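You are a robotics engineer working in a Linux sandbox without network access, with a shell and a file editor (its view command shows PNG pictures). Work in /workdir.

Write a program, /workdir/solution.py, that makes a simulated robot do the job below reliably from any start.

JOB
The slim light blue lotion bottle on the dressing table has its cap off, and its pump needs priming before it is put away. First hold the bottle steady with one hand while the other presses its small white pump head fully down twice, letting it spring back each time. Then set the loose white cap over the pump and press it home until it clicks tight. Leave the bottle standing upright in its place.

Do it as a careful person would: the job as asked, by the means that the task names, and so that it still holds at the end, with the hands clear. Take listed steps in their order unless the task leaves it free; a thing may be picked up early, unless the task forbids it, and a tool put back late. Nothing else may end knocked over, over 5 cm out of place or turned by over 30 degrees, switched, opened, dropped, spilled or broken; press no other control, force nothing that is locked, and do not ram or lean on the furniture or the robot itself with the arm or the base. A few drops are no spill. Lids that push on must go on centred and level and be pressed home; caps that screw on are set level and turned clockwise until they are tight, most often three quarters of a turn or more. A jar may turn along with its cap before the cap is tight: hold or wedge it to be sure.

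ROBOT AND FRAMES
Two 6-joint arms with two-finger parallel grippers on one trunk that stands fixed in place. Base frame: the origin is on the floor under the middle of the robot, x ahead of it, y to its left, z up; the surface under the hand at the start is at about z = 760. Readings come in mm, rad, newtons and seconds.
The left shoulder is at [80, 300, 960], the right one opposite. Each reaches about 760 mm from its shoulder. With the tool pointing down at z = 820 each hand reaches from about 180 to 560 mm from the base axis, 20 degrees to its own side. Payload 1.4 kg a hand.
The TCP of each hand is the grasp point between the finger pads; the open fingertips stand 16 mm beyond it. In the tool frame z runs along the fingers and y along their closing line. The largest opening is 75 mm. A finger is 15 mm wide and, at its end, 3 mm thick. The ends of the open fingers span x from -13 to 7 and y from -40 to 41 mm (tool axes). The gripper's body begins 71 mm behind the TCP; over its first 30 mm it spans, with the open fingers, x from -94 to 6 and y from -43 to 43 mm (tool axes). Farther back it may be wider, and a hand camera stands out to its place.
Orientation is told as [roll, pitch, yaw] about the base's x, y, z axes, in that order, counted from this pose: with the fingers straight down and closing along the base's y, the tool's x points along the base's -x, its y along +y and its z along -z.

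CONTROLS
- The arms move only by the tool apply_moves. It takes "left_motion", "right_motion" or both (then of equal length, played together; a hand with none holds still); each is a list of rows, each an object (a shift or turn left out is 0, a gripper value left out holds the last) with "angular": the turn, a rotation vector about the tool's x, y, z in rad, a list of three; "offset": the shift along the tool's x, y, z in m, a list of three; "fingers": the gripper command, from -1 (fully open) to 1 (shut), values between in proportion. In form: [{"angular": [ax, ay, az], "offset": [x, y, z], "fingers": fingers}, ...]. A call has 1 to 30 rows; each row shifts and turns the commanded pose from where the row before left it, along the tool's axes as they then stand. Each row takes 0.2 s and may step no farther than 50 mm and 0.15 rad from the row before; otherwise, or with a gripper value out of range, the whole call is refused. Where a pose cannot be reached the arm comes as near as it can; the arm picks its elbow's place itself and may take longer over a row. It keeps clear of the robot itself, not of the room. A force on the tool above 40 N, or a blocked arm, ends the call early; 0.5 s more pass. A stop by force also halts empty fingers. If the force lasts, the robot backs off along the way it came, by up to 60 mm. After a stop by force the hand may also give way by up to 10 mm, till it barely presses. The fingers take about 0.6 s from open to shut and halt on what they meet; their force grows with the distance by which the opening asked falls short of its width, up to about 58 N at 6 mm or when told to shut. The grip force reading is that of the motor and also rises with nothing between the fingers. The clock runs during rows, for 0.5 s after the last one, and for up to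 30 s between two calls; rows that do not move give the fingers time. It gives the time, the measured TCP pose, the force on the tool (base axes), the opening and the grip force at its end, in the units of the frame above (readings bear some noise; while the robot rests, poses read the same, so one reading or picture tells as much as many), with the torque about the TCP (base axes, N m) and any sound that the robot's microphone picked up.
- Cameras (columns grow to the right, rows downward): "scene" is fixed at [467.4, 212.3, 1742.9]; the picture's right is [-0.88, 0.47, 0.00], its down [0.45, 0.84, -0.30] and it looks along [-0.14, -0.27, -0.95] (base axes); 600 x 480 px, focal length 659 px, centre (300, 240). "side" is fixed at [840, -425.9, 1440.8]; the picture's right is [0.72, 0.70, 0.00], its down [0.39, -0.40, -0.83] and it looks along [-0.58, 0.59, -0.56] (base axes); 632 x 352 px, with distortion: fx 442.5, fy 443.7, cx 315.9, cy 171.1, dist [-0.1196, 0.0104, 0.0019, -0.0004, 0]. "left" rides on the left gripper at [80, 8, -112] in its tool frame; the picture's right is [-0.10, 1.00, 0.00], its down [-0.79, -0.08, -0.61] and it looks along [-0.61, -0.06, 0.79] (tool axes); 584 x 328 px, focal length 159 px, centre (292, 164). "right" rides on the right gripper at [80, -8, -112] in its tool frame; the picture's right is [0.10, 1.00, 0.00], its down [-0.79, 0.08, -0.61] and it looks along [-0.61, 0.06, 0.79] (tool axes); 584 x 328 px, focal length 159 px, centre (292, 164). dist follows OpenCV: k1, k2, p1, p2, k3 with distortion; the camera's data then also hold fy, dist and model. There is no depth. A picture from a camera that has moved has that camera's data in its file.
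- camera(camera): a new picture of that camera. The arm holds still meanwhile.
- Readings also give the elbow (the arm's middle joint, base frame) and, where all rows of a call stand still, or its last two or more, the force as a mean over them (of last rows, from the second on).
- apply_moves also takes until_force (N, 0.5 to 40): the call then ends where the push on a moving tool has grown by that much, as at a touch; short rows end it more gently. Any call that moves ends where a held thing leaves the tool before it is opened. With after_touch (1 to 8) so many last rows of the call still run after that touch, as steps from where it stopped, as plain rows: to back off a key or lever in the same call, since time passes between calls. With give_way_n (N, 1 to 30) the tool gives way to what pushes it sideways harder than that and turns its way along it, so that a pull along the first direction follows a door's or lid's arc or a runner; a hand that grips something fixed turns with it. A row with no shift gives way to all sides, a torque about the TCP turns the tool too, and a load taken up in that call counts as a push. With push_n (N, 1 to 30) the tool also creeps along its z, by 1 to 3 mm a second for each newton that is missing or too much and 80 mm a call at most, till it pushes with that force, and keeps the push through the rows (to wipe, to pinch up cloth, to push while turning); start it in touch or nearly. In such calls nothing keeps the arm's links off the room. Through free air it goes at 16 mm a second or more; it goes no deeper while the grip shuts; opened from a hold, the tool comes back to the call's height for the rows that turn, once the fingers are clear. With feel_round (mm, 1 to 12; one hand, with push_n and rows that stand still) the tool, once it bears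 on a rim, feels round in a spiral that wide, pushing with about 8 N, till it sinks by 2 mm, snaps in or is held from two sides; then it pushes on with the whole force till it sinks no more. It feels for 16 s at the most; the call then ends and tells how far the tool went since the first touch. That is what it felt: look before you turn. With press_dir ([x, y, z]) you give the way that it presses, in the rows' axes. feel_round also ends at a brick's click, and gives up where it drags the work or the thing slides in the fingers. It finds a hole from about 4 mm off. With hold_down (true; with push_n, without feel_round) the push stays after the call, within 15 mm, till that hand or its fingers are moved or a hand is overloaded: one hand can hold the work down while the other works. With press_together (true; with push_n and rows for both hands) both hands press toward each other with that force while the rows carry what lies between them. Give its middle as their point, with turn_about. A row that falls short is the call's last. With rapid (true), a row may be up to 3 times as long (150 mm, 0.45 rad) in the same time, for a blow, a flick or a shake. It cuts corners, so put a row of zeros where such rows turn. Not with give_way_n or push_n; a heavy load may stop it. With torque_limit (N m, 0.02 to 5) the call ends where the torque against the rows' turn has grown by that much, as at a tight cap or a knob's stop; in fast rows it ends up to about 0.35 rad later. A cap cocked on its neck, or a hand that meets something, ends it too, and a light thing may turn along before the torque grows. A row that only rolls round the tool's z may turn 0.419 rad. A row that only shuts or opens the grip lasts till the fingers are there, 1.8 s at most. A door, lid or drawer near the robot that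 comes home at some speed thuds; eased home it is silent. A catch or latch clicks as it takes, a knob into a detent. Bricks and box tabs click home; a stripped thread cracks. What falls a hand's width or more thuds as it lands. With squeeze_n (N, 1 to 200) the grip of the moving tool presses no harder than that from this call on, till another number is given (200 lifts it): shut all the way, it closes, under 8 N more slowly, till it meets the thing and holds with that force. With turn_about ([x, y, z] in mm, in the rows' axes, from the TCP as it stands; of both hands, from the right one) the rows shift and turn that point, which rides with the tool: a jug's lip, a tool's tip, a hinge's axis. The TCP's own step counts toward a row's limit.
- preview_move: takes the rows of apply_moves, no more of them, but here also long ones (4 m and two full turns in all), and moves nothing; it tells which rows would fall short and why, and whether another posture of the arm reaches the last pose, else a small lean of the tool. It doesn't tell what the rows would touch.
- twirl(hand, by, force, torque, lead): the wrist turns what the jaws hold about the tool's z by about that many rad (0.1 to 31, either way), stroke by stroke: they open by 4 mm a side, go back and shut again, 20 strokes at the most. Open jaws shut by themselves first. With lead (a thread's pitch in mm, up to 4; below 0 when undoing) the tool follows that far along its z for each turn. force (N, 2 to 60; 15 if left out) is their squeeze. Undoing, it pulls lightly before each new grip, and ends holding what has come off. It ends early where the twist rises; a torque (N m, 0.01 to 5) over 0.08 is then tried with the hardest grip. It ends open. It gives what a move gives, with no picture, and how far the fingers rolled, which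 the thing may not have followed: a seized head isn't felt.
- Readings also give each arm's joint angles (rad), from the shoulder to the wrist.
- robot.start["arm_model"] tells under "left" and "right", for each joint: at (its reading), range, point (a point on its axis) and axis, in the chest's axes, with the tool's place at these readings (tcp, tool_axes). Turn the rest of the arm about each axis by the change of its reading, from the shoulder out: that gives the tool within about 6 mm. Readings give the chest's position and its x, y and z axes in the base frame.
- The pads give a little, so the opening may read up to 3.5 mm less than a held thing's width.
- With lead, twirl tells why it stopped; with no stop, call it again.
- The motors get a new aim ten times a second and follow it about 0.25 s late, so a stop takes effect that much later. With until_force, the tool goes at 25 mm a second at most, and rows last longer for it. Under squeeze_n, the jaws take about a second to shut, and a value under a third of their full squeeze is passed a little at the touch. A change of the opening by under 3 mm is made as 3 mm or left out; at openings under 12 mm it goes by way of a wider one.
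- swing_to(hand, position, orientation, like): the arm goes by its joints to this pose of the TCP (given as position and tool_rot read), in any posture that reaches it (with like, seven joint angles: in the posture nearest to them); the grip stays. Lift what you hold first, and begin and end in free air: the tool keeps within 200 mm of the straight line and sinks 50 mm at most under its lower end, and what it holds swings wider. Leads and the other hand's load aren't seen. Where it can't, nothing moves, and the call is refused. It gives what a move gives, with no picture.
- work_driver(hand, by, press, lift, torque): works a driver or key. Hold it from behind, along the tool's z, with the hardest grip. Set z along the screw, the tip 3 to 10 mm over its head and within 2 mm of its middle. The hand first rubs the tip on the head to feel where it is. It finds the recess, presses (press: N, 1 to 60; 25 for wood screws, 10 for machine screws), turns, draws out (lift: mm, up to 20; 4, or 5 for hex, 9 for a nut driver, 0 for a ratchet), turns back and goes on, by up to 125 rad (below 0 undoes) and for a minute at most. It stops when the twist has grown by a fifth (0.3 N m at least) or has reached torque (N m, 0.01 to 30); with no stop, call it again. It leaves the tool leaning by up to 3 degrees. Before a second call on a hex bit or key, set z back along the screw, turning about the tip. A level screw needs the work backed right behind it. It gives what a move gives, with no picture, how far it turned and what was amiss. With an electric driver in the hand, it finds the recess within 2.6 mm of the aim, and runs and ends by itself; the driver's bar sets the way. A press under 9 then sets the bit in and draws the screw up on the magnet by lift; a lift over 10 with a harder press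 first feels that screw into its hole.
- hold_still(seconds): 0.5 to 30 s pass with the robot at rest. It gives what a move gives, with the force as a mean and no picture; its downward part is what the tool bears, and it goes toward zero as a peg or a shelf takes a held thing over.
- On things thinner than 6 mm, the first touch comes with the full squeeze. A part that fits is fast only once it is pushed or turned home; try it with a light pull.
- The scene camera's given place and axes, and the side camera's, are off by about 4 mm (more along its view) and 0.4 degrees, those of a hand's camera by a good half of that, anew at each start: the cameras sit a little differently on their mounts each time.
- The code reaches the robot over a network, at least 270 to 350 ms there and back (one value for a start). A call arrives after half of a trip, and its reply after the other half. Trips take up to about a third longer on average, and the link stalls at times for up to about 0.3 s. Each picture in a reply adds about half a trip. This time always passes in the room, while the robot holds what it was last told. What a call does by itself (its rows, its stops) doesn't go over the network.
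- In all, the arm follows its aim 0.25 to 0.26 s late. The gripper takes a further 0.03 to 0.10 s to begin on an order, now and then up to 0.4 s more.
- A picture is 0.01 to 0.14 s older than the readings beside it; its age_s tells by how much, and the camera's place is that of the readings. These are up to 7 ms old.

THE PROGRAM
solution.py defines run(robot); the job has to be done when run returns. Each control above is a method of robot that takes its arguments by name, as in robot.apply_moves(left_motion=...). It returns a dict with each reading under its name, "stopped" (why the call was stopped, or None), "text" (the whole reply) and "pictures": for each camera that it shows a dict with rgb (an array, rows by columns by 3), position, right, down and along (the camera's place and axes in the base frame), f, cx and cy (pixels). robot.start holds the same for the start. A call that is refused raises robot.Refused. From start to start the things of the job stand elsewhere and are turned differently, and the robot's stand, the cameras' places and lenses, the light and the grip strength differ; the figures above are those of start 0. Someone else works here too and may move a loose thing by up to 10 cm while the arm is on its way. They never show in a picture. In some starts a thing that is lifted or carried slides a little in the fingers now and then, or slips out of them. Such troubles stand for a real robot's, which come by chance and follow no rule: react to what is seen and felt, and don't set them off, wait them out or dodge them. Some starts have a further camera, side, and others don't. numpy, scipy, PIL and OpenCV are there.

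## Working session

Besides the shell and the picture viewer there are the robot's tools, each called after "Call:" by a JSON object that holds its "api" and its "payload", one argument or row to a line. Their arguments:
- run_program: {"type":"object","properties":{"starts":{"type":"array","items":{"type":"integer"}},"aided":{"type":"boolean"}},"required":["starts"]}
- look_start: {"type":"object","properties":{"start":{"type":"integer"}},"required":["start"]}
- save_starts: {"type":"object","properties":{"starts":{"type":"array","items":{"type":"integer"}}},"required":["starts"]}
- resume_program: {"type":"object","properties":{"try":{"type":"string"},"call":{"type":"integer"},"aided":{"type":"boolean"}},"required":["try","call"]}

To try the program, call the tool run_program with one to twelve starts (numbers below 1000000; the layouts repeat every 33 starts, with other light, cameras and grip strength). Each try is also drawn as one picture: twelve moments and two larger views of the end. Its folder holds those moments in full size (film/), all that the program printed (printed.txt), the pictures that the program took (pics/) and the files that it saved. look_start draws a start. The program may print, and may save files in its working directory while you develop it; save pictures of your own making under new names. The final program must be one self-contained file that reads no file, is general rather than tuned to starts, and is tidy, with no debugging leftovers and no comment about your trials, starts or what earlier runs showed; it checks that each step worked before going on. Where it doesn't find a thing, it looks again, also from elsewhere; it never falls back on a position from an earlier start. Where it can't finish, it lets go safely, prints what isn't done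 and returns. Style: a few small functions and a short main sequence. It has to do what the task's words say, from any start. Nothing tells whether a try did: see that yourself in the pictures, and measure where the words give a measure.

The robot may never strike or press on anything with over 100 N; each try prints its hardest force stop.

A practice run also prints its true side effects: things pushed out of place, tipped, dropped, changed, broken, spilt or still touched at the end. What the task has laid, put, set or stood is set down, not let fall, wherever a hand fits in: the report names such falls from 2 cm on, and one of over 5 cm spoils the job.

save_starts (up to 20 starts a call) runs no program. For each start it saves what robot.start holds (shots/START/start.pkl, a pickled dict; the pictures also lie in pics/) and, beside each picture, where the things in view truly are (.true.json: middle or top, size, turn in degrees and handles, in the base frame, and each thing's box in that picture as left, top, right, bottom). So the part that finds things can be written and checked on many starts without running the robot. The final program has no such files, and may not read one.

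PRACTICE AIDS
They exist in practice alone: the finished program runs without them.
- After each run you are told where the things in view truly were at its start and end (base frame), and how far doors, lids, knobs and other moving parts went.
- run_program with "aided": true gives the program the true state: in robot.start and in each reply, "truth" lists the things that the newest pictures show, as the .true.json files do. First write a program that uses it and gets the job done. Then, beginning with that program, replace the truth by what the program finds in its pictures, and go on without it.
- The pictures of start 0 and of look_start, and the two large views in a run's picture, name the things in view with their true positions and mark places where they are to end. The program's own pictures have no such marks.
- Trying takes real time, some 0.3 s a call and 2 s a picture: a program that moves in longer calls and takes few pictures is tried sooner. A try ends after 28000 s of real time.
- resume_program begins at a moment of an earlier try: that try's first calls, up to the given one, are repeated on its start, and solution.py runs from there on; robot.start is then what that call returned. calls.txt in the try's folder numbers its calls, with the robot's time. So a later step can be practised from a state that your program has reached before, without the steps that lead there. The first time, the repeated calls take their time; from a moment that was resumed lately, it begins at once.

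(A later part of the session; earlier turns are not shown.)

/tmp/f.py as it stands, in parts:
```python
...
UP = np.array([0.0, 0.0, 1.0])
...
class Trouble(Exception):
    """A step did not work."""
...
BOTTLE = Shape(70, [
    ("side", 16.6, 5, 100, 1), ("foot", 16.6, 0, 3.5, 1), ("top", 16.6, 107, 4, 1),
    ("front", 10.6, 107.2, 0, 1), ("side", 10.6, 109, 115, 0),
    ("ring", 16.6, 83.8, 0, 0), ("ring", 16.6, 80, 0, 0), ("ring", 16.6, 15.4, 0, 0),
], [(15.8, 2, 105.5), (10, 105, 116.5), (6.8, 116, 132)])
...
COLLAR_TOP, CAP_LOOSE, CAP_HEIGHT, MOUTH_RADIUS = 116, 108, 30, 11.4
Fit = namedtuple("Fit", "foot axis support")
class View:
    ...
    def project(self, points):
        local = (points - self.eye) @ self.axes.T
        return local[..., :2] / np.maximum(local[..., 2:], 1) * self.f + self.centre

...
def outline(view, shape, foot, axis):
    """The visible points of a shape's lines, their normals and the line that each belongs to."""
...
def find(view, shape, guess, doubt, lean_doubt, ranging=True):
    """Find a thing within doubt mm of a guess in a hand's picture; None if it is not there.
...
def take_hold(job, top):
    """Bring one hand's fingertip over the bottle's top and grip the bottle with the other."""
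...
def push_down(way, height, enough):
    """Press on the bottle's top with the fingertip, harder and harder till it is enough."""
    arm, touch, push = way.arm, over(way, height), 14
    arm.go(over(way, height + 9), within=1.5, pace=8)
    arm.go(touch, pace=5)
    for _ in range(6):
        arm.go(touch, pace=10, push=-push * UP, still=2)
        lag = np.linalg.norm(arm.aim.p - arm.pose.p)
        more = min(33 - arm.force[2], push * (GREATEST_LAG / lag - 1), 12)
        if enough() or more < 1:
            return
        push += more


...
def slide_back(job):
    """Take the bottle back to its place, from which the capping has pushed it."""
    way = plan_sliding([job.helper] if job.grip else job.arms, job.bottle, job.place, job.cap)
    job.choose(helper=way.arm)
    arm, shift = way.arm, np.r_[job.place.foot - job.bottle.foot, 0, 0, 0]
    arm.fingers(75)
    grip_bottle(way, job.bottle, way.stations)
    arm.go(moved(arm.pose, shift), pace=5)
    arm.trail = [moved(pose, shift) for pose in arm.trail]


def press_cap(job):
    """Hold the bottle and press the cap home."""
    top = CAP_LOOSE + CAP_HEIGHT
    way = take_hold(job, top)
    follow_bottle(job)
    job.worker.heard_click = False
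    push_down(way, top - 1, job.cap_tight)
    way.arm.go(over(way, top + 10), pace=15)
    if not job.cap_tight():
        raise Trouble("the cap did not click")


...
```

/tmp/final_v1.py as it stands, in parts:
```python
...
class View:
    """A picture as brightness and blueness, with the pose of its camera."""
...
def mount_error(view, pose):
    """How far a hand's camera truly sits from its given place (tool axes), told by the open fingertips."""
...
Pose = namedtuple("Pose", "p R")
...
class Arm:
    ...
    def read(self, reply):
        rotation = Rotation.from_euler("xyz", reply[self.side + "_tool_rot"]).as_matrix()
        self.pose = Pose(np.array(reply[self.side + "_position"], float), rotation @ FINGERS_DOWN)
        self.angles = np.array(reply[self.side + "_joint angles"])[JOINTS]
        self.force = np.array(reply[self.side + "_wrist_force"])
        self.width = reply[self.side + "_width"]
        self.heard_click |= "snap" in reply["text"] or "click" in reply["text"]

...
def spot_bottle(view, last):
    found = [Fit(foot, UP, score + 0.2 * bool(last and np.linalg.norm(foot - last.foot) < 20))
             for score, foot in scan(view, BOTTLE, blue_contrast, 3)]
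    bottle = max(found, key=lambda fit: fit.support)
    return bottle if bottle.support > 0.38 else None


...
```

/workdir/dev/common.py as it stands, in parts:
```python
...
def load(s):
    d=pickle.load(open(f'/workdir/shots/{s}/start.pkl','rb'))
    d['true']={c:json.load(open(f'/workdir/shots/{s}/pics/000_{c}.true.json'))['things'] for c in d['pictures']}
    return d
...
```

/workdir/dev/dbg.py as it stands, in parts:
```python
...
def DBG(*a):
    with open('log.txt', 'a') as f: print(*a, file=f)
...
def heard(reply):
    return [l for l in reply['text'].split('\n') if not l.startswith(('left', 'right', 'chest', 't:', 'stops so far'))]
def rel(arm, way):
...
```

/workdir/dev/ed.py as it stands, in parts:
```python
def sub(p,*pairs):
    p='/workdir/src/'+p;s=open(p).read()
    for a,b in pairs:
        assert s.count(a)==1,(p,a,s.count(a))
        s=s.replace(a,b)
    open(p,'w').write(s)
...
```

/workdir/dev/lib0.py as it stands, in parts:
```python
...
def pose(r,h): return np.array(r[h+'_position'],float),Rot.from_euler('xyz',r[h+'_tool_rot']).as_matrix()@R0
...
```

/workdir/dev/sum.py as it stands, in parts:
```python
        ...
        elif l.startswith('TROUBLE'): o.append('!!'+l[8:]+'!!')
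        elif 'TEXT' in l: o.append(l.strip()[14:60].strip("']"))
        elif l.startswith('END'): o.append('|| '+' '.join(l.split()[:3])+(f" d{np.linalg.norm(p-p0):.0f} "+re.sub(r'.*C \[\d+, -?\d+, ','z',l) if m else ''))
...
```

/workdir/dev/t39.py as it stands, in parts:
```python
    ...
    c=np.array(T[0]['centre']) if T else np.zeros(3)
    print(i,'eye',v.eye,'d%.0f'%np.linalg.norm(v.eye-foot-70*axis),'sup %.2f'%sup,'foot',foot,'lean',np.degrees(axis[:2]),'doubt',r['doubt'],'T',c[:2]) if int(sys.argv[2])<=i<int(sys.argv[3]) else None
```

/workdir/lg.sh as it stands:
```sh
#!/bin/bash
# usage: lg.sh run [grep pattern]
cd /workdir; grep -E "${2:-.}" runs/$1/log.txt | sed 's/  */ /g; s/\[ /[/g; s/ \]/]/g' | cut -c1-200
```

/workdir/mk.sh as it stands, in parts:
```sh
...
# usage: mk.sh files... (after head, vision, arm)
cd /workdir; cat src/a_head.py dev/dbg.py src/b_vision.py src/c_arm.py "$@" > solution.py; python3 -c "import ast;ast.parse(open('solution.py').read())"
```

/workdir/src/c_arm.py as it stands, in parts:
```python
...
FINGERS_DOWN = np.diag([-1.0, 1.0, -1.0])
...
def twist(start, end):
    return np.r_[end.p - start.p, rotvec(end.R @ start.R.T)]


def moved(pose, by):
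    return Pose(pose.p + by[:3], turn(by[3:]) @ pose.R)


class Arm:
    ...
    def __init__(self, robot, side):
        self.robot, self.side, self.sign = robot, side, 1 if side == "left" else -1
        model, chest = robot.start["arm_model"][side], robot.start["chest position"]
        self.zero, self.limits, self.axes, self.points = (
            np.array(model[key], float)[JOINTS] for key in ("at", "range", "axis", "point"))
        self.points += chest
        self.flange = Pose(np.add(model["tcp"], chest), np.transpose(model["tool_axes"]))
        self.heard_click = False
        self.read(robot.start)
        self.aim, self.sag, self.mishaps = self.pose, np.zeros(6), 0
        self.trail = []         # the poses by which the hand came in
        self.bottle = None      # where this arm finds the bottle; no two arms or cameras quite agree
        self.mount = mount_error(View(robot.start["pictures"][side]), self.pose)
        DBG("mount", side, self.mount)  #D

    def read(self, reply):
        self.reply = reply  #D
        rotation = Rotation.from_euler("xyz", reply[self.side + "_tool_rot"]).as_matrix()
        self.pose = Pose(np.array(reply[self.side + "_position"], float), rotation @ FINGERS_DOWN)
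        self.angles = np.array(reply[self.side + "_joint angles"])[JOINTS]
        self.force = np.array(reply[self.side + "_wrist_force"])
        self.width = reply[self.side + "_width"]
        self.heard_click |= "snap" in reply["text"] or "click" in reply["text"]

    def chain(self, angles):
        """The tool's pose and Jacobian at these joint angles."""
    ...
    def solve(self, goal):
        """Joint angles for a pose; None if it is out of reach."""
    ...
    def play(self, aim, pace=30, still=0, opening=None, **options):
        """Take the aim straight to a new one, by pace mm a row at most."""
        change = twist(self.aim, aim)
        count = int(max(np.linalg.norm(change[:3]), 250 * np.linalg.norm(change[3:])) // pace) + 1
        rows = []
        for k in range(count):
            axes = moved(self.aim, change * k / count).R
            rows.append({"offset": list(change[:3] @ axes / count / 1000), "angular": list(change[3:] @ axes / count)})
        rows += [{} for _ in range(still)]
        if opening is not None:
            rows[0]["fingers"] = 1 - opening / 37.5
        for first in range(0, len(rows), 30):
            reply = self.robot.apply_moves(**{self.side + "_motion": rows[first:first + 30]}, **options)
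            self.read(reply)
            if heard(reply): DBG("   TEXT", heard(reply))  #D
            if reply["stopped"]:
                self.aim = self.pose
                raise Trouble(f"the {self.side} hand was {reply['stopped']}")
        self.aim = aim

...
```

View /tmp/m1.png

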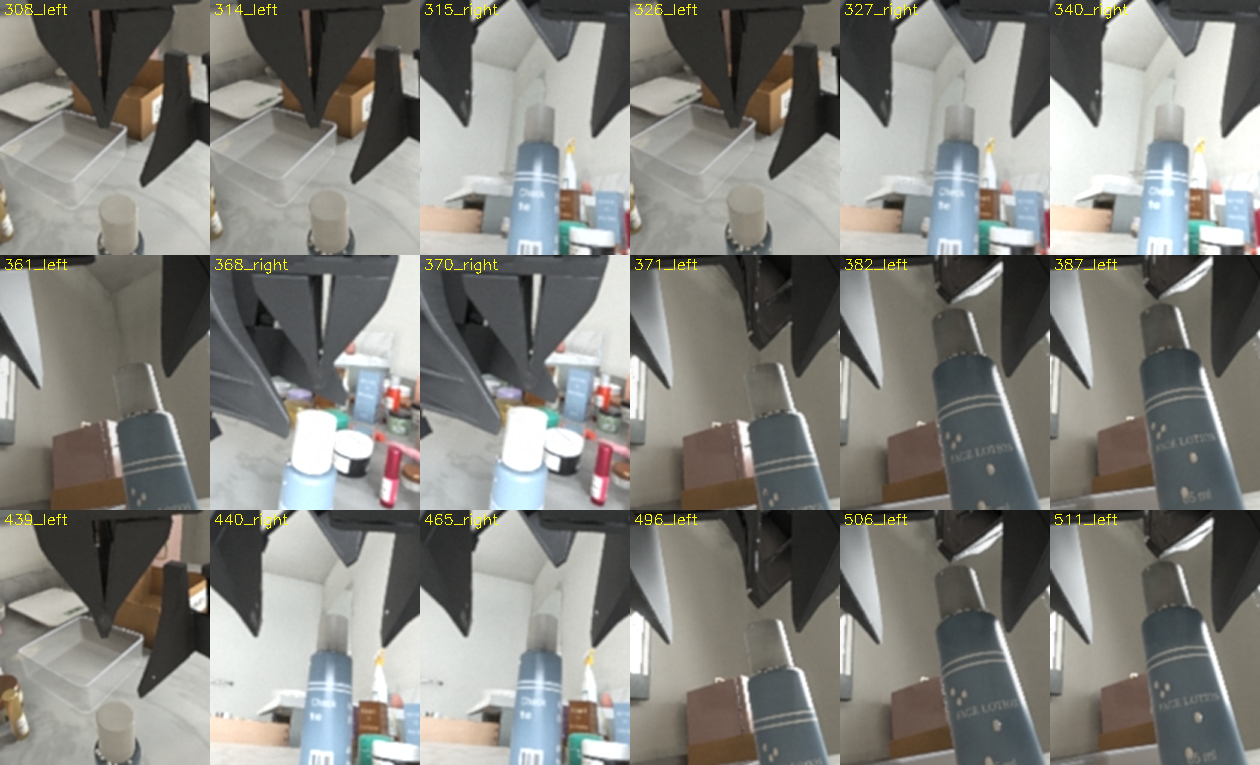

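```bash
cd /workdir && cat > dev/t49.py <<'E'
import sys,json,glob,os,pickle,numpy as np,cv2
np.set_printoptions(precision=1,suppress=True,linewidth=200)
exec(open(os.environ.get('SRC','/workdir/final_v1.py')).read())
P='/workdir/runs/047_start726016/pics/'
def pic(n,P=P):
    d=json.load(open(P+n+'.json')); d['rgb']=cv2.imread(P+n+'.png')[...,::-1].copy(); return d
CAM={'left':(np.array([80,8,-112.]),np.array([[-0.10,1,0],[-0.79,-0.08,-0.61],[-0.61,-0.06,0.79]])),'right':(np.array([80,-8,-112.]),np.array([[0.10,1,0],[-0.79,0.08,-0.61],[-0.61,0.06,0.79]]))}
def pose_of(d,side):
    off,A=CAM[side]; W=np.array([d['right'],d['down'],d['along']]); U,_,Vt=np.linalg.svd(W.T@A); R=U@Vt
    return Pose(np.array(d['position'])-R@off,R)
def mounts(P=P): return {s:mount_error(View(pic('000_'+s,P)),pose_of(pic('000_'+s,P),s)) for s in CAM}
def hview(n,M,P=P):
    s=n.split('_')[1]; d=pic(n,P); po=pose_of(d,s); return View(d,po.R@M[s]),po,d
if __name__=='__main__':
    M=mounts(); print(M)
    last=None
    for f in sorted(glob.glob(P+'*scene.png'),key=lambda f:int(os.path.basename(f).split('_')[0])):
        n=os.path.basename(f)[:-4]; last=spot_bottle(View(pic(n)),last); print(n,last.foot[:2],end='; ')
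E
python3 dev/t49.py
```

```text
{'left': array([-1.1, -1.2,  3.1]), 'right': array([-1.9,  3.3,  0.4])}
000_scene [548.  86.]; 006_scene [548.  86.]; 085_scene [542.  92.]; 127_scene [542.  92.]; 285_scene [545.  92.]; 348_scene [545.  92.]; 411_scene [551.  98.]; 473_scene [551.  98.]; 524_scene [563. 107.]; 586_scene [563. 107.]; 636_scene [569. 113.]; 697_scene [569. 113.]; 748_scene [575. 116.]; 809_scene [575. 116.]; 859_scene [581. 121.]; 920_scene [581. 121.]; 977_scene [590. 127.]; 1038_scene [590. 127.]; 
```

```bash
cd /workdir && cat > dev/t50.py <<'E'
exec(open('/workdir/dev/t49.py').read().split("if __name__")[0])
M=mounts(); ims=[]
def overlay(d,v,fit,shape=BOTTLE,sc=3):
    pts,_,ow=outline(v,shape,fit.foot,fit.axis); px=v.project(pts); c=v.project(fit.foot+75*fit.axis)
    im=cv2.resize(d['rgb'][...,::-1],None,fx=sc,fy=sc,interpolation=cv2.INTER_CUBIC)
    im=np.clip(im*float(130/np.median(im)),0,255).astype(np.uint8)
    for p in px: cv2.circle(im,tuple(((p+0.5)*sc).astype(int)),1,(0,0,255),-1)
    x=int(np.clip(c[0]*sc-150,0,im.shape[1]-300)); y=int(np.clip(c[1]*sc-260,0,im.shape[0]-520))
    return im[y:y+520,x:x+300][::-1,::-1].copy()
def seq(names,guess):
    for n,doubt,rang in names:
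        v,po,d=hview(n,M); fit=find(v,BOTTLE,guess,doubt,0.015+doubt/900,rang)
        if fit is None: print(n,'none'); continue
        print(n,'foot',fit.foot,'axis',100*fit.axis[:2],'sup %.2f'%fit.support,'| tcp',po.p,'b86 in tool',(fit.foot+86*fit.axis-po.p)@po.R)
        guess=fit; im=overlay(d,v,fit); cv2.putText(im,n,(3,14),0,0.5,(0,255,255),1); ims.append(im)
if __name__=='__main__':
    seq([('480_left',40,1),('485_left',20,1),('496_left',8,0),('501_left',10,1),('506_left',5,1),('511_left',5,1)],Fit(np.array([551,98,760.]),UP,1))
    seq([('298_left',40,1),('303_left',20,1),('308_left',12,1),('314_left',8,0),('320_left',8,0),('326_left',8,0),('332_left',8,0),('339_left',8,0)],Fit(np.array([545,92,760.]),UP,1))
    seq([('289_right',40,1),('291_right',20,1),('315_right',8,0)],Fit(np.array([545,92,760.]),UP,1))
    k=[0,1,3,5,6,7,8,9]
    cv2.imwrite('/tmp/m2.png',np.vstack([np.hstack([ims[i] for i in k[:4]]),np.hstack([ims[i] for i in k[4:]])]))
E
python3 dev/t50.py
```

```text
480_left foot [569.3  84.2 768.9] axis [-6.5 -1.3] sup 0.73 | tcp [508.5 171.8 977.7] b86 in tool [ 21.   -4.9 159.9]
485_left foot [553.7 102.  775.8] axis [-10.8  -0.1] sup 0.78 | tcp [544.1 131.1 912.8] b86 in tool [ 46.8 -21.4  29.1]
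496_left foot [553.6 101.9 775.5] axis [-10.5   0. ] sup 0.72 | tcp [544.9 131.4 912.8] b86 in tool [ 47.  -22.3  29. ]
501_left foot [551.7 100.3 775.8] axis [-11.2   0.7] sup 0.78 | tcp [543.7 117.3 894.2] b86 in tool [ 30.2 -14.7  14.9]
506_left foot [550.9  99.9 775.6] axis [-10.7   0.3] sup 0.79 | tcp [550.  102.  892.6] b86 in tool [ 29.9 -12.9  -1.3]
511_left foot [550.6  99.6 775.9] axis [-10.5   0.3] sup 0.77 | tcp [548.7 101.2 889.1] b86 in tool [ 26.6 -10.7  -0.9]
298_left foot [564.2  74.8 768.4] axis [-4.7 -1.9] sup 0.75 | tcp [484.3 162.6 989.3] b86 in tool [ 22.6  -7.1 177.3]
303_left foot [564.6  70.7 755.3] axis [-4.8  1.5] sup 0.64 | tcp [536.8  96.9 985.6] b86 in tool [ 49.1  -6.3 140. ]
308_left foot [560.   76.1 770.9] axis [-6.3  4.4] sup 0.59 | tcp [554.3  80.3 979.5] b86 in tool [ 65.9  -7.  103.4]
314_left foot [560.3  76.5 770.8] axis [-6.3  4.4] sup 0.63 | tcp [556.4  79.7 974.9] b86 in tool [64.7 -7.1 98.9]
320_left foot [560.6  76.4 770.9] axis [-6.2  4.6] sup 0.61 | tcp [553.7  81.7 974.7] b86 in tool [ 60.3  -5.7 101.3]
326_left foot [560.1  76.6 770.5] axis [-6.2  4.6] sup 0.62 | tcp [553.9  81.7 972.4] b86 in tool [60.1 -5.9 99.3]
332_left foot [561.   77.1 770.6] axis [-6.   4.8] sup 0.57 | tcp [553.6  83.1 975.4] b86 in tool [ 60.4  -5.6 102.5]
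339_left foot [561.6  77.6 770.6] axis [-6.4  4.6] sup 0.60 | tcp [555.3  83.1 979.9] b86 in tool [ 64.7  -7.3 105. ]
289_right foot [534.3  92.2 753.5] axis [ 6.2 -0.1] sup 0.87 | tcp [514.4   6.  952.6] b86 in tool [ 10.    5.8 144.1]
291_right foot [541.8  88.3 751.2] axis [6.2 0. ] sup 0.82 | tcp [521.5  35.8 866.3] b86 in tool [14.8 -7.9 63.2]
315_right foot [541.7  88.4 751.2] axis [ 6.9 -0.2] sup 0.85 | tcp [521.6  34.7 864.6] b86 in tool [12.8 -7.7 63.9]
```

View /tmp/m2.png

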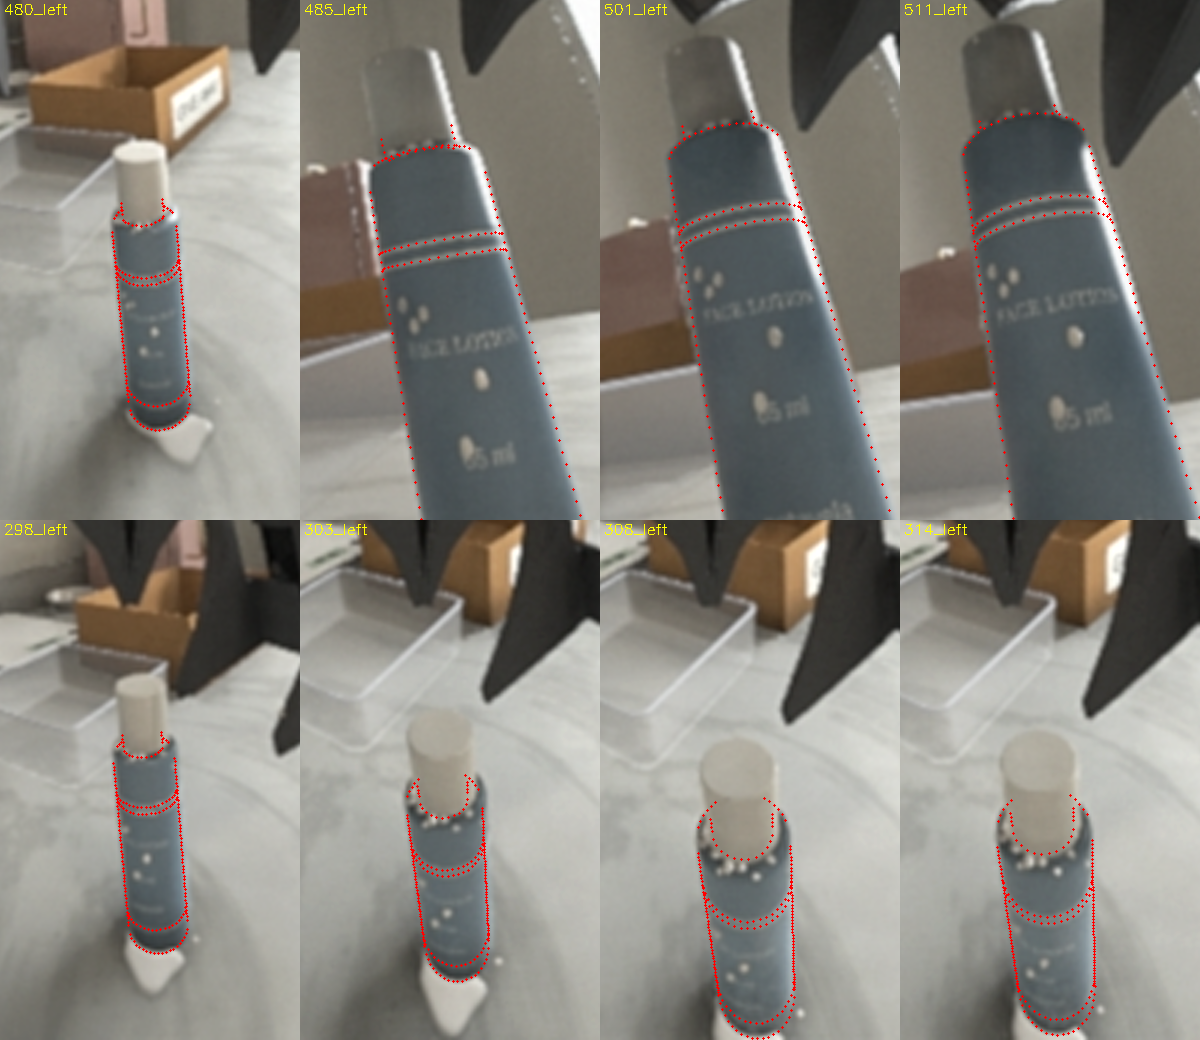

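```bash
cd /workdir && cat > dev/t51.py <<'E'
exec(open('/workdir/dev/t49.py').read().split("if __name__")[0])
for run in ('047_start726016','048_start726016'):
    P='/workdir/runs/'+run+'/pics/'; print(run)
    for f in sorted(glob.glob(P+'*left.png'),key=lambda f:int(os.path.basename(f).split('_')[0])):
        n=os.path.basename(f)[:-4]
        if int(n.split('_')[0])>(125 if run[2]=='7' else 100): break
        po=pose_of(pic(n,P),'left'); e=Rotation.from_matrix(po.R@FINGERS_DOWN).as_euler('xyz',degrees=True)
        print(' ',n,po.p,e)
E
python3 dev/t51.py; sed -n 30,78p runs/047_start726016/calls.txt | awk '{printf "%s:%s%s ", $1,$2,substr($4,1,1)}'; echo; echo;  sed -n 30,78p runs/048_start726016/calls.txt | awk '{printf "%s:%s%s ", $1,$2,substr($4,1,1)}'; echo; ./lg.sh 048_start726016 'PUSH|TEXT' | head -12; grep -n "#D$" src/c_arm.py | cut -c1-220
```

```text
047_start726016
  000_left [398.5 298.2 885.4] [ 0.  -0.6 -0.6]
  016_left [478.3 153.9 962.5] [ -0.  -41.7 -44.7]
  019_left [525.5  94.  947.7] [ -0.2 -26.3 -45. ]
  021_left [544.7  78.8 940.3] [ -0.1 -26.5 -45.1]
  023_left [547.1  78.1 935. ] [ -0.3 -25.9 -44.9]
  089_left [455.5 106.4 976.2] [ -3.1 -49.1  -7.9]
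  094_left [382.4 106.5 963.3] [ -8.3 -60.7  -2.9]
  101_left [461.6  82.4 869.8] [ -8.  -60.9  -3.3]
  106_left [495.2  81.5 844.1] [ -7.7 -60.8  -3.6]
  112_left [504.8  81.8 828.6] [ -7.3 -60.6  -4. ]
  118_left [502.3  83.9 825.2] [ -7.  -60.3  -4.2]
  120_left [502.   84.9 823.6] [ -6.8 -60.1  -4.3]
048_start726016
  000_left [398.5 298.2 885.4] [ 0.  -0.6 -0.6]
  016_left [480.  153.3 963.3] [ -0.  -42.  -44.7]
  019_left [527.3  92.2 948.1] [ -0.4 -26.1 -44.9]
  021_left [544.6  79.7 940.2] [ -0.3 -26.1 -45.1]
  025_left [547.2  79.2 935.1] [ -0.  -25.9 -44.8]
  085_left [451.9 107.1 959.9] [ -1.4 -44.8  -8.9]
  090_left [376.4 106.7 952.4] [ -4.5 -56.5  -6.3]
  096_left [447.6  87.7 848.1] [ -3.7 -55.8  -7. ]
30:50.5a 31:51.8a 32:54.9a 33:57.4a 34:59.3a 35:60.4a 36:60.7c 37:65.1a 38:66.3a 39:67.3a 40:68.4a 41:68.7c 42:70.3a 43:71.4a 44:72.6a 45:73.6a 46:74.8a 47:77.7a 48:80.4a 49:82.8a 50:84.6a 51:84.9c 52:89.2a 53:90.2a 54:91.3a 55:92.3a 56:92.7c 57:94.2a 58:95.5a 59:97.1a 60:99.5a 61:102.1a 62:103.2a 63:104.4a 64:105.9a 65:108.5a 66:112.0a 67:112.3c 68:118.0a 69:120.8a 70:121.2c 71:123.5a 72:124.6a 73:125.8a 74:126.8a 75:127.3c 76:130.7a 77:131.8a 78:132.9a 

30:51.2a 31:52.5a 32:55.5a 33:58.0a 34:59.9a 35:60.3c 36:64.5a 37:65.6a 38:66.8a 39:67.8a 40:68.2c 41:69.8a 42:70.9a 43:72.0a 44:73.2a 45:74.5a 46:77.3a 47:80.0a 48:82.2a 49:82.7c 50:86.8a 51:87.8a 52:88.9a 53:90.1a 54:90.4c 55:92.2a 56:93.4a 57:95.0a 58:97.5a 59:99.8a 60:100.9a 61:102.0a 62:103.4a 63:105.9a 64:109.5a 65:110.0c 66:116.0a 67:118.7a 68:119.2c 69:121.5a 70:122.7a 71:123.9a 72:124.3c 73:127.7a 74:128.8a 75:129.8a 76:130.9a 77:131.3c 78:133.8a 
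PUSH 14 71 [-4.9 2. 10.8] B [546, 88, 818] tilt 0 | P [546, 88, 884] now 2.7 | C [490, 100, 775] tilt 0
PUSH 26 118 [-3. 0.8 19.8] B [546, 88, 818] tilt 0 | P [545, 88, 882] now 4.0 | C [490, 100, 775] tilt 0
PUSH 38 164 [3.2 -1.5 27.5] B [546, 88, 818] tilt 0 | P [545, 88, 882] now 4.0 | C [490, 100, 775] tilt 0
PUSH 14 72 [2.7 -1. 10.9] B [545, 89, 818] tilt 0 | P [545, 89, 884] now 2.2 | C [490, 100, 775] tilt 0
PUSH 26 125 [-2.8 0.6 19.2] B [545, 89, 818] tilt 0 | P [545, 89, 882] now 4.0 | C [490, 100, 775] tilt 0
PUSH 38 165 [1.6 -1.5 27.5] B [545, 89, 818] tilt 0 | P [544, 89, 882] now 4.0 | C [490, 100, 775] tilt 0
 TEXT ['heard: snap']
PUSH 14 78 [-2.8 -0.4 13.8] B [547, 91, 818] tilt 0 | P [547, 91, 886] now -0.0 | C [547, 91, 882] tilt 0
35:        DBG("mount", side, self.mount)  #D
38:        self.reply = reply  #D
93:            if heard(reply): DBG("   TEXT", heard(reply))  #D
111:            DBG("go", self.side, goal.p, "err", error[:3], "F", self.force, "w", self.width, "t", self.reply["t"], "|", state(self.reply.get("truth", [])))  #D
122:        DBG("fingers", self.side, opening, self.width)  #D
125:        reply = self.robot.camera(camera=self.side)  #D
126:        self.reply = {**self.reply, "truth": reply.get("truth", [])}  #D
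127:        view = View(reply["pictures"][self.side], self.pose.R @ self.mount)  #D
128:        view.truth = reply.get("truth")  #D
129:        return view  #D
```

```bash
cd /workdir && ./lg.sh 048_start726016 'go left|PUSH|PLAN' | sed 's/ | .*//; s/ w [0-9.]* / /; s/ B \[.*//' | sed -n 8,42p
```

```text
go left [548.7 78.7 934.7] err [0.6 -0.6 -0.4] F [-12.8 5.7 -4.1] t 37.0
go left [549.3 78.5 926.5] err [0.3 -0.3 1.5] F [4.4 -1.9 0.] t 49.1
go left [549.3 78.5 926.5] err [-0.1 -0.5 1.9] F [-0.4 0. -1.5] t 50.2
go left [549.3 78.5 926.5] err [0.1 0. 1.2] F [2.7 0.5 -0.3] t 51.2
go left [549.9 78. 917.5] err [-0.3 -2.3 -2.1] F [1. -0.4 0.2] t 52.5
go left [549.9 78. 917.5] err [2.4 -1. 5.8] F [-4.9 2. 10.8] t 55.5
PUSH 14 71 [-4.9 2. 10.8]
go left [549.9 78. 917.5] err [4.5 -3. 12.4] F [-3. 0.8 19.8] t 58.0
PUSH 26 118 [-3. 0.8 19.8]
go left [549.9 78. 917.5] err [6.5 -1.8 20.2] F [3.2 -1.5 27.5] t 59.9
PUSH 38 164 [3.2 -1.5 27.5]
go left [549.2 78.8 929.4] err [-3.4 -0.3 -13.7] F [-8.3 3.6 -4.5] t 64.5
go left [549.2 78.8 929.4] err [-2.9 1.9 -14.8] F [-0.8 0.4 0.] t 65.6
go left [549.2 78.8 929.4] err [-4. 0.6 -15.1] F [1.1 -1.4 0.] t 66.8
go left [549.2 78.8 929.4] err [-3.6 2.3 -14.8] F [-2.4 0.4 -0.2] t 67.8
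go left [548.9 79.3 926.5] err [-4.1 1.2 -9.4] F [12. -5.1 2.8] t 69.8
go left [548.9 79.3 926.5] err [-3.4 1.2 -10.3] F [-10.6 4.7 -3.8] t 70.9
go left [548.9 79.3 926.5] err [-3.7 1.8 -10.1] F [10.7 -4.2 2.1] t 72.0
go left [548.9 79.3 926.5] err [-3. 0.1 -8.2] F [-10.7 3.5 -3.5] t 73.2
go left [549.5 78.9 917.5] err [-3.5 1.8 -8.6] F [6.5 -3. 2.1] t 74.5
go left [549.5 78.9 917.5] err [1.9 -1.7 4.5] F [2.7 -1. 10.9] t 77.3
PUSH 14 72 [2.7 -1. 10.9]
go left [549.5 78.9 917.5] err [4.3 -1.4 10.9] F [-2.8 0.6 19.2] t 80.0
PUSH 26 125 [-2.8 0.6 19.2]
go left [549.5 78.9 917.5] err [5.5 -3.3 20.1] F [1.6 -1.5 27.5] t 82.2
PUSH 38 165 [1.6 -1.5 27.5]
go left [548.4 79.7 929.4] err [-1. 1. -12.9] F [8.9 -3. 0.6] t 86.8
go left [548.4 79.7 929.4] err [-1.8 -0.3 -12.9] F [-7.2 2.3 -1.9] t 87.8
go left [548.4 79.7 929.4] err [-2. 1. -14.6] F [-6.3 3.6 -2.8] t 88.9
go left [548.4 79.7 929.4] err [-2.7 0.9 -15.] F [-10.3 4.1 -3.5] t 90.1
go left [544.9 79.7 938.6] err [-2.2 0.6 -7.3] F [-4.6 2.7 -3.] t 92.2
go left [528.5 94. 945.8] err [-2. 0.8 -13.2] F [8.9 -3.8 2.1] t 93.4
go left [480.2 153.8 964.8] err [-2.1 0.5 -10.9] F [7.1 -2.5 2.4] t 95.0
go left [370. 350. 970.] err [-2.6 0. -1.9] F [-0.6 -0.9 -1.9] t 97.5
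PLAN pick left [-10. 50.] 23
```

```bash
cd /workdir && cat > dev/t52.py <<'E'
import glob,re,sys,numpy as np
for d in sorted(sum((glob.glob('/workdir/runs/'+p+'*') for p in sys.argv[1:]),[])):
    L=[re.sub(r' +',' ',l).replace('[ ','[') for l in open(d+'/log.txt')]; o=[]
    for i,l in enumerate(L):
        if l.startswith('PLAN hold'): o.append('|'+re.sub(r'\.\d?','',l.split('[')[1].split(']')[0]).split()[-1]+':')
        if l.startswith('PUSH') and not any(x.startswith('PUSH') for x in L[i+1:i+3]):
            nxt=[x for x in L[i+1:i+8] if x.startswith('go')][0]
            e=np.array(re.search(r'err \[(.*?)\]',nxt).group(1).split(),float)
            o.append(f"{l.split()[2]}>{np.linalg.norm(e):.0f}")
    print(d.split('_start')[-1],*o,end=' ;; ')
E
python3 dev/t52.py 039 040 048; cat > solution.py <<'E'
def run(robot):
    print({k: v for k, v in robot.start.items() if k in ("stopped",)}, [k for k in robot.start])
    print(robot.start["text"])
E
```

```text
124 |26: 147>3 145>1 |26: 66>6 ;; 201 |26: 139>3 138>2 |26: 64>1 ;; 203 |36: 188>7 178>13 |42: 85>1 ;; 207 |32: 181>4 183>8 |32: 79>3 ;; 210 |26: 150>3 149>3 |26: 63>1 ;; 211 |34: 182>7 188>7 |36: 78>10 146>6 ;; 212 |30: 174>4 176>8 |28: 70>12 123>3 ;; 213 |26: 143>4 142>6 |26: 139>21 154>3 ;; 214 |26: 161>4 157>5 |26: 67>12 110>2 ;; 215 |26: 152>4 157>4 |26: 58>11 114>2 ;; 216 |26: 140>1 138>1 |26: 56>3 ;; 217 |34: 184>9 183>7 |32: 79>5 ;; 218 |26: 154>3 157>3 |26: 70>8 113>1 ;; 219 |26: 136>3 136>2 |26: 60>5 ;; 220 |26: 141>2 143>4 |26: 61>3 ;; 221 |26: 133>2 131>3 |26: 60>1 ;; 222 |26: 162>4 158>9 |26: 63>2 ;; 223 |26: 150>3 146>3 |26: 65>2 ;; 726016 |26: 164>14 165>13 |26: 78>1 ;; 
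```

Call:
{"api": "resume_program", "payload": {
  "try": "048_start726016",
  "call": 34
}}

```text
start 726016: the program ran to its end; ended at 60 s after 0 calls; force stops 0; side effects: pile face lotion is still touched; pile face lotion pump is still touched; picture: runs/049_start726016/film.png
truly, at the start (base frame, mm): face lotion bottle middle [546.0, 88.0, 818.0], turned -160.0 degrees; face lotion bottle pump middle [546.0, 88.0, 886.0], slid to -0.0 (shut 0.0, open 4.0); face lotion bottle cap middle [490.0, 100.0, 775.0], turned -90.0 degrees; expired clay mask jar lid middle [690.0, 240.0, 798.0], turned -90.0 degrees; honey cream jar lid middle [675.0, 415.0, 797.0], turned -75.0 degrees; expired clay mask jar middle [690.0, 240.0, 781.0], turned -90.0 degrees; honey cream jar middle [675.0, 415.0, 780.0], turned -75.0 degrees; aloe cream jar lid middle [710.0, 330.0, 803.0], turned -15.0 degrees; lip balm stick cap middle [690.0, 160.0, 816.0], turned -90.0 degrees; aloe cream jar middle [710.0, 330.0, 782.0], turned -15.0 degrees; lip balm stick middle [690.0, 160.0, 792.0], turned -90.0 degrees; enzyme mask jar lid middle [752.0, 294.0, 783.0], turned 5.0 degrees; lip balm stick cap middle [710.0, 110.0, 816.0], turned -70.0 degrees; give-away box middle [750.0, -270.0, 805.0], turned -92.0 degrees; enzyme mask jar middle [752.0, 294.0, 773.0], turned 5.0 degrees; lip balm stick middle [710.0, 110.0, 792.0], turned -70.0 degrees
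truly, at the end (base frame, mm): face lotion bottle middle [545.0, 88.0, 818.0], turned -160.0 degrees; face lotion bottle pump middle [545.0, 88.0, 882.0], slid to 4.0 (shut 0.0, open 4.0); face lotion bottle cap middle [490.0, 100.0, 775.0], turned -90.0 degrees; lip balm stick cap middle [690.0, 160.0, 816.0], turned -90.0 degrees; lip balm stick cap middle [710.0, 110.0, 816.0], turned -70.0 degrees; lip balm stick middle [690.0, 160.0, 792.0], turned -90.0 degrees; lip balm stick middle [710.0, 110.0, 792.0], turned -70.0 degrees; expired clay mask jar lid middle [690.0, 240.0, 798.0], turned -90.0 degrees; expired clay mask jar middle [690.0, 240.0, 781.0], turned -90.0 degrees; cooling gel jar lid middle [767.0, 107.0, 798.0], turned -22.0 degrees; cooling gel jar middle [767.0, 107.0, 780.0], turned -22.0 degrees; square bin middle [740.0, -30.0, 787.0], turned -87.0 degrees; lip salve pot lid middle [755.0, 180.0, 777.0], turned -60.0 degrees; lip salve pot middle [755.0, 180.0, 769.0], turned -60.0 degrees; travel bottle cap middle [820.0, 120.0, 835.0], turned -90.0 degrees; travel bottle middle [820.0, 120.0, 797.0], turned -90.0 degrees
truly, parts that move: face lotion bottle pump slides from 0 (shut) to 4 (open) mm: -0 at the start, -0 to 4 on the way, 4 at the end
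{'stopped': None} ['stopped', 'text', 't', 'left_position', 'left_tool_rot', 'left_wrist_force', 'left_ft_torque', 'left_width', 'left_grip_force', 'left_joint angles', 'left_elbow', 'left hand out of reach, approached as far as the arm can', 'right_position', 'right_tool_rot', 'right_wrist_force', 'right_ft_torque', 'right_width', 'right_grip_force', 'right_joint angles', 'right_elbow', "left joints allow a turn about the tool's z of", 'chest position', 'chest axes', 'pictures', 'arm_model']
t: 59.9
left_position: [543.2, 80.0, 897.7]
left_tool_rot: [-0.017, -0.407, -0.78]
left_wrist_force: [2.6, -1.6, 27.3]
left_ft_torque: [-0.02, 0.18, -0.04]
left_width: 0.0
left_grip_force: 41.9
left_joint angles: [0.405, 0.916, 0.0, 0.831, 1.018, 1.41, -0.349]
left_elbow: [270.9, 210.0, 1121.0]
left hand out of reach, approached as far as the arm can: row 5 (row 5: the arm would meet the other arm; short by 6.0 mm and 0.017 rad)
right_position: [547.2, 80.3, 837.8]
right_tool_rot: [0.267, -1.325, 1.045]
right_wrist_force: [-1.2, -1.7, 0.8]
right_ft_torque: [0.06, 0.05, 0.08]
right_width: 32.4
right_grip_force: 26.5
right_joint angles: [0.475, 1.002, 0.0, 1.484, -0.565, 0.757, -0.192]
right_elbow: [274.8, -189.0, 1101.9]
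left joints allow a turn about the tool's z of: [0.0, -2.443]
chest position: [-0.4, -0.3, 959.9]
chest axes: [[1.0, 0.0, 0.0004], [0.0, 1.0, 0.0001], [-0.0004, -0.0001, 1.0]]
```

```bash
cd /workdir && cp final_v1.py solution.py && python3 - <<'E'
import glob,re,numpy as np
# final errors of moves that were repeated (did not converge at once), outside pushes
worst=[]
for d in sorted(glob.glob('runs/040*')+glob.glob('runs/039*')):
    L=[re.sub(r' +',' ',l).replace('[ ','[') for l in open(d+'/log.txt')]
    for i,l in enumerate(L[:-1]):
        if l.startswith('fingers') and ' 0 ' in l and float(l.split()[-1])>10:
            g=[x for x in L[max(0,i-8):i] if x.startswith('go '+l.split()[1])]
            if g: worst.append(round(float(np.linalg.norm(np.array(re.search(r'err \[(.*?)\]',g[-1]).group(1).split(),float))),1))
print('errors before grips',sorted(worst)[-12:],len(worst))
E
sed -n 96,122p src/c_arm.py; grep -n -B1 -A14 "^def approach" src/e_job.py; grep -n -A14 "^def withdraw" src/e_job.py
```

```text
errors before grips [1.1, 1.1, 1.1, 1.1, 1.1, 1.2, 1.2, 1.2, 1.2, 1.2, 1.2, 1.8] 57
                raise Trouble(f"the {self.side} hand was {reply['stopped']}")
        self.aim = aim

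    def go(self, goal, within=np.inf, pace=30, push=np.zeros(3), **options):
        """Move to a pose, leading each joint by its friction and by what it yields under the push."""
        angles = self.solve(goal)
        if angles is None:
            raise Trouble(f"the {self.side} hand cannot reach its place")
        tool, jacobian = self.chain(angles)
        sag, misses = self.sag, []
        for _ in range(4):
            way = np.linalg.solve(jacobian, twist(self.pose, goal))
            lead = self.sag + STICKING * np.clip(way / 0.002, -1, 1) + push @ jacobian[:3] / STIFFNESS
            self.play(moved(goal, twist(tool, self.chain(angles + lead)[0])), pace, **options)
            error = twist(self.pose, goal)
            DBG("go", self.side, goal.p, "err", error[:3], "F", self.force, "w", self.width, "t", self.reply["t"], "|", state(self.reply.get("truth", [])))  #D
            if within < np.inf:
                self.sag = self.sag + 0.4 * np.clip(np.linalg.solve(jacobian, error), -0.01, 0.01)
            misses.append(np.linalg.norm(error[:3]))
            if misses[-1] < within:
                return
        if misses[-1] > 0.7 * misses[0]:    # something is in the way, so the error is no sag
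            self.sag = sag

    def fingers(self, opening, squeeze=20):
        self.play(self.aim, still=5, opening=opening, squeeze_n=squeeze)
        DBG("fingers", self.side, opening, self.width)  #D
98-
99:def approach(way, shape, thing, stations):
100-    """Go from station to station, looking at the thing from each. Returns where the arm finds it."""
101-    for station in stations:
102-        for _ in range(2 if station.doubt < 6 else 1):
103-            goal = stance(way, thing, station)
104-            if np.linalg.norm(goal.p - way.arm.pose.p) > 1.5:
105-                way.arm.go(goal, within=station.doubt / 4, pace=min(station.doubt + 5, 30))
106-                thing = sight(way.arm.look(), shape, thing, station.doubt)
107-        way.arm.trail.append(goal)
108-    return thing
109-
110-
111-def see_bottle(arm, ranging=False):
112-    view = arm.look()
113-    arm.bottle = sight(view, BOTTLE, arm.bottle, 8, ranging)
29:def withdraw(arm):
30-    """Go back the way the hand came, then out of the scene camera's way."""
31-    retrace(arm)
32-    if arm.pose.p[2] < TABLE_Z + 170:
33-        arm.go(Pose(np.r_[arm.pose.p[:2], TABLE_Z + 185], arm.pose.R))
34-    rest = Pose(np.array([370, 350 * arm.sign, TABLE_Z + 210]), attitude(-0.3 * arm.sign, 0.6))
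35-    if np.linalg.norm(rest.p - arm.pose.p) > 20:
36-        arm.go(rest)
37-        if np.linalg.norm(rest.p - arm.pose.p) > 8:
38-            arm.aim, arm.sag = arm.pose, np.zeros(6)
39-
40-
41-def let_go(job):
42-    """Lift the working hand off, open the one that may hold the bottle, and take both away."""
43-    withdraw(job.worker)
```

```bash
cd /workdir && python3 - <<'E'
exec(open('/workdir/dev/ed.py').read())
sub('c_arm.py',
('''        self.heard_click = False
''','''        self.heard_click = self.cut_short = False
'''),
('''        self.heard_click |= "snap" in reply["text"] or "click" in reply["text"]
''','''        self.heard_click |= "snap" in reply["text"] or "click" in reply["text"]
        self.cut_short |= f"{self.side} hand out of reach" in reply["text"]
'''),
('''            if within < np.inf:
                self.sag = self.sag + 0.4 * np.clip(np.linalg.solve(jacobian, error), -0.01, 0.01)
            misses.append(np.linalg.norm(error[:3]))
''','''            misses.append(np.linalg.norm(error[:3]))
            if self.cut_short and not push.any():    # the robot's aim has stayed behind ours by this error
                self.aim, self.cut_short = moved(self.aim, -error), False
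                DBG("RESYNC", error[:3], np.degrees(error[3:]))  #D
                continue
            if within < np.inf:
                self.sag = self.sag + 0.4 * np.clip(np.linalg.solve(jacobian, error), -0.01, 0.01)
'''),
('''                self.aim = self.pose
                raise''','''                self.aim, self.cut_short = self.pose, False
                raise'''),
('''def moved(pose, by):''','''def size(change):
    """A change of pose as a length, with its turn taken at the end of a 250 mm lever."""
    return max(np.linalg.norm(change[:3]), 250 * np.linalg.norm(change[3:]))


def moved(pose, by):'''),
('int(max(np.linalg.norm(change[:3]), 250 * np.linalg.norm(change[3:])) // pace) + 1','int(size(change) // pace) + 1'))
sub('e_job.py',
('''        if np.linalg.norm(rest.p - arm.pose.p) > 8:
''','''        DBG("REST", arm.side, round(size(twist(arm.pose, rest)), 1))  #D
        if size(twist(arm.pose, rest)) > 8:
'''),
('''        way.arm.trail.append(goal)
    return thing''','''        if np.linalg.norm(goal.p - way.arm.pose.p) > station.doubt + 3:
            raise Trouble(f"the {way.arm.side} hand does not get to its place")
        way.arm.trail.append(goal)
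    return thing'''),
('''        if enough() or more < 1:''','''        if enough() or more < 1 or arm.cut_short:'''),
('''    top = CAP_LOOSE + CAP_HEIGHT
    way = take_hold(job, top)''','''    top, job.nudged = CAP_LOOSE + CAP_HEIGHT, True
    way = take_hold(job, top)'''),
("from which the capping has pushed it","from which the work on its cap has pushed it"))
s=open('dev/dbg.py').read()
s=s.replace("if not l.startswith(('left', 'right', 'chest', 't:', 'stops so far'))]","if 'out of reach' in l or not l.startswith(('left', 'right', 'chest', 't:', 'stops so far'))]")
open('dev/dbg.py','w').write(s)
s=open('dev/sum.py').read()
s=s.replace("        elif 'TEXT' in l:","        elif l.startswith('RESYNC'): o.append('RS'+l[7:])\n        elif l.startswith('REST') and float(l.split()[2])>5: o.append(l)\n        elif 'out of reach' in l: o.append('SHORT('+l.split(': ')[-1].strip(\"')]\")[:60]+')')\n        elif 'TEXT' in l:")
open('dev/sum.py','w').write(s)
E
./mk.sh src/d_plan.py src/e_job.py && ./final.sh /tmp/f.py && diff final_v1.py /tmp/f.py | grep -c '^>'
```

```text
19
```

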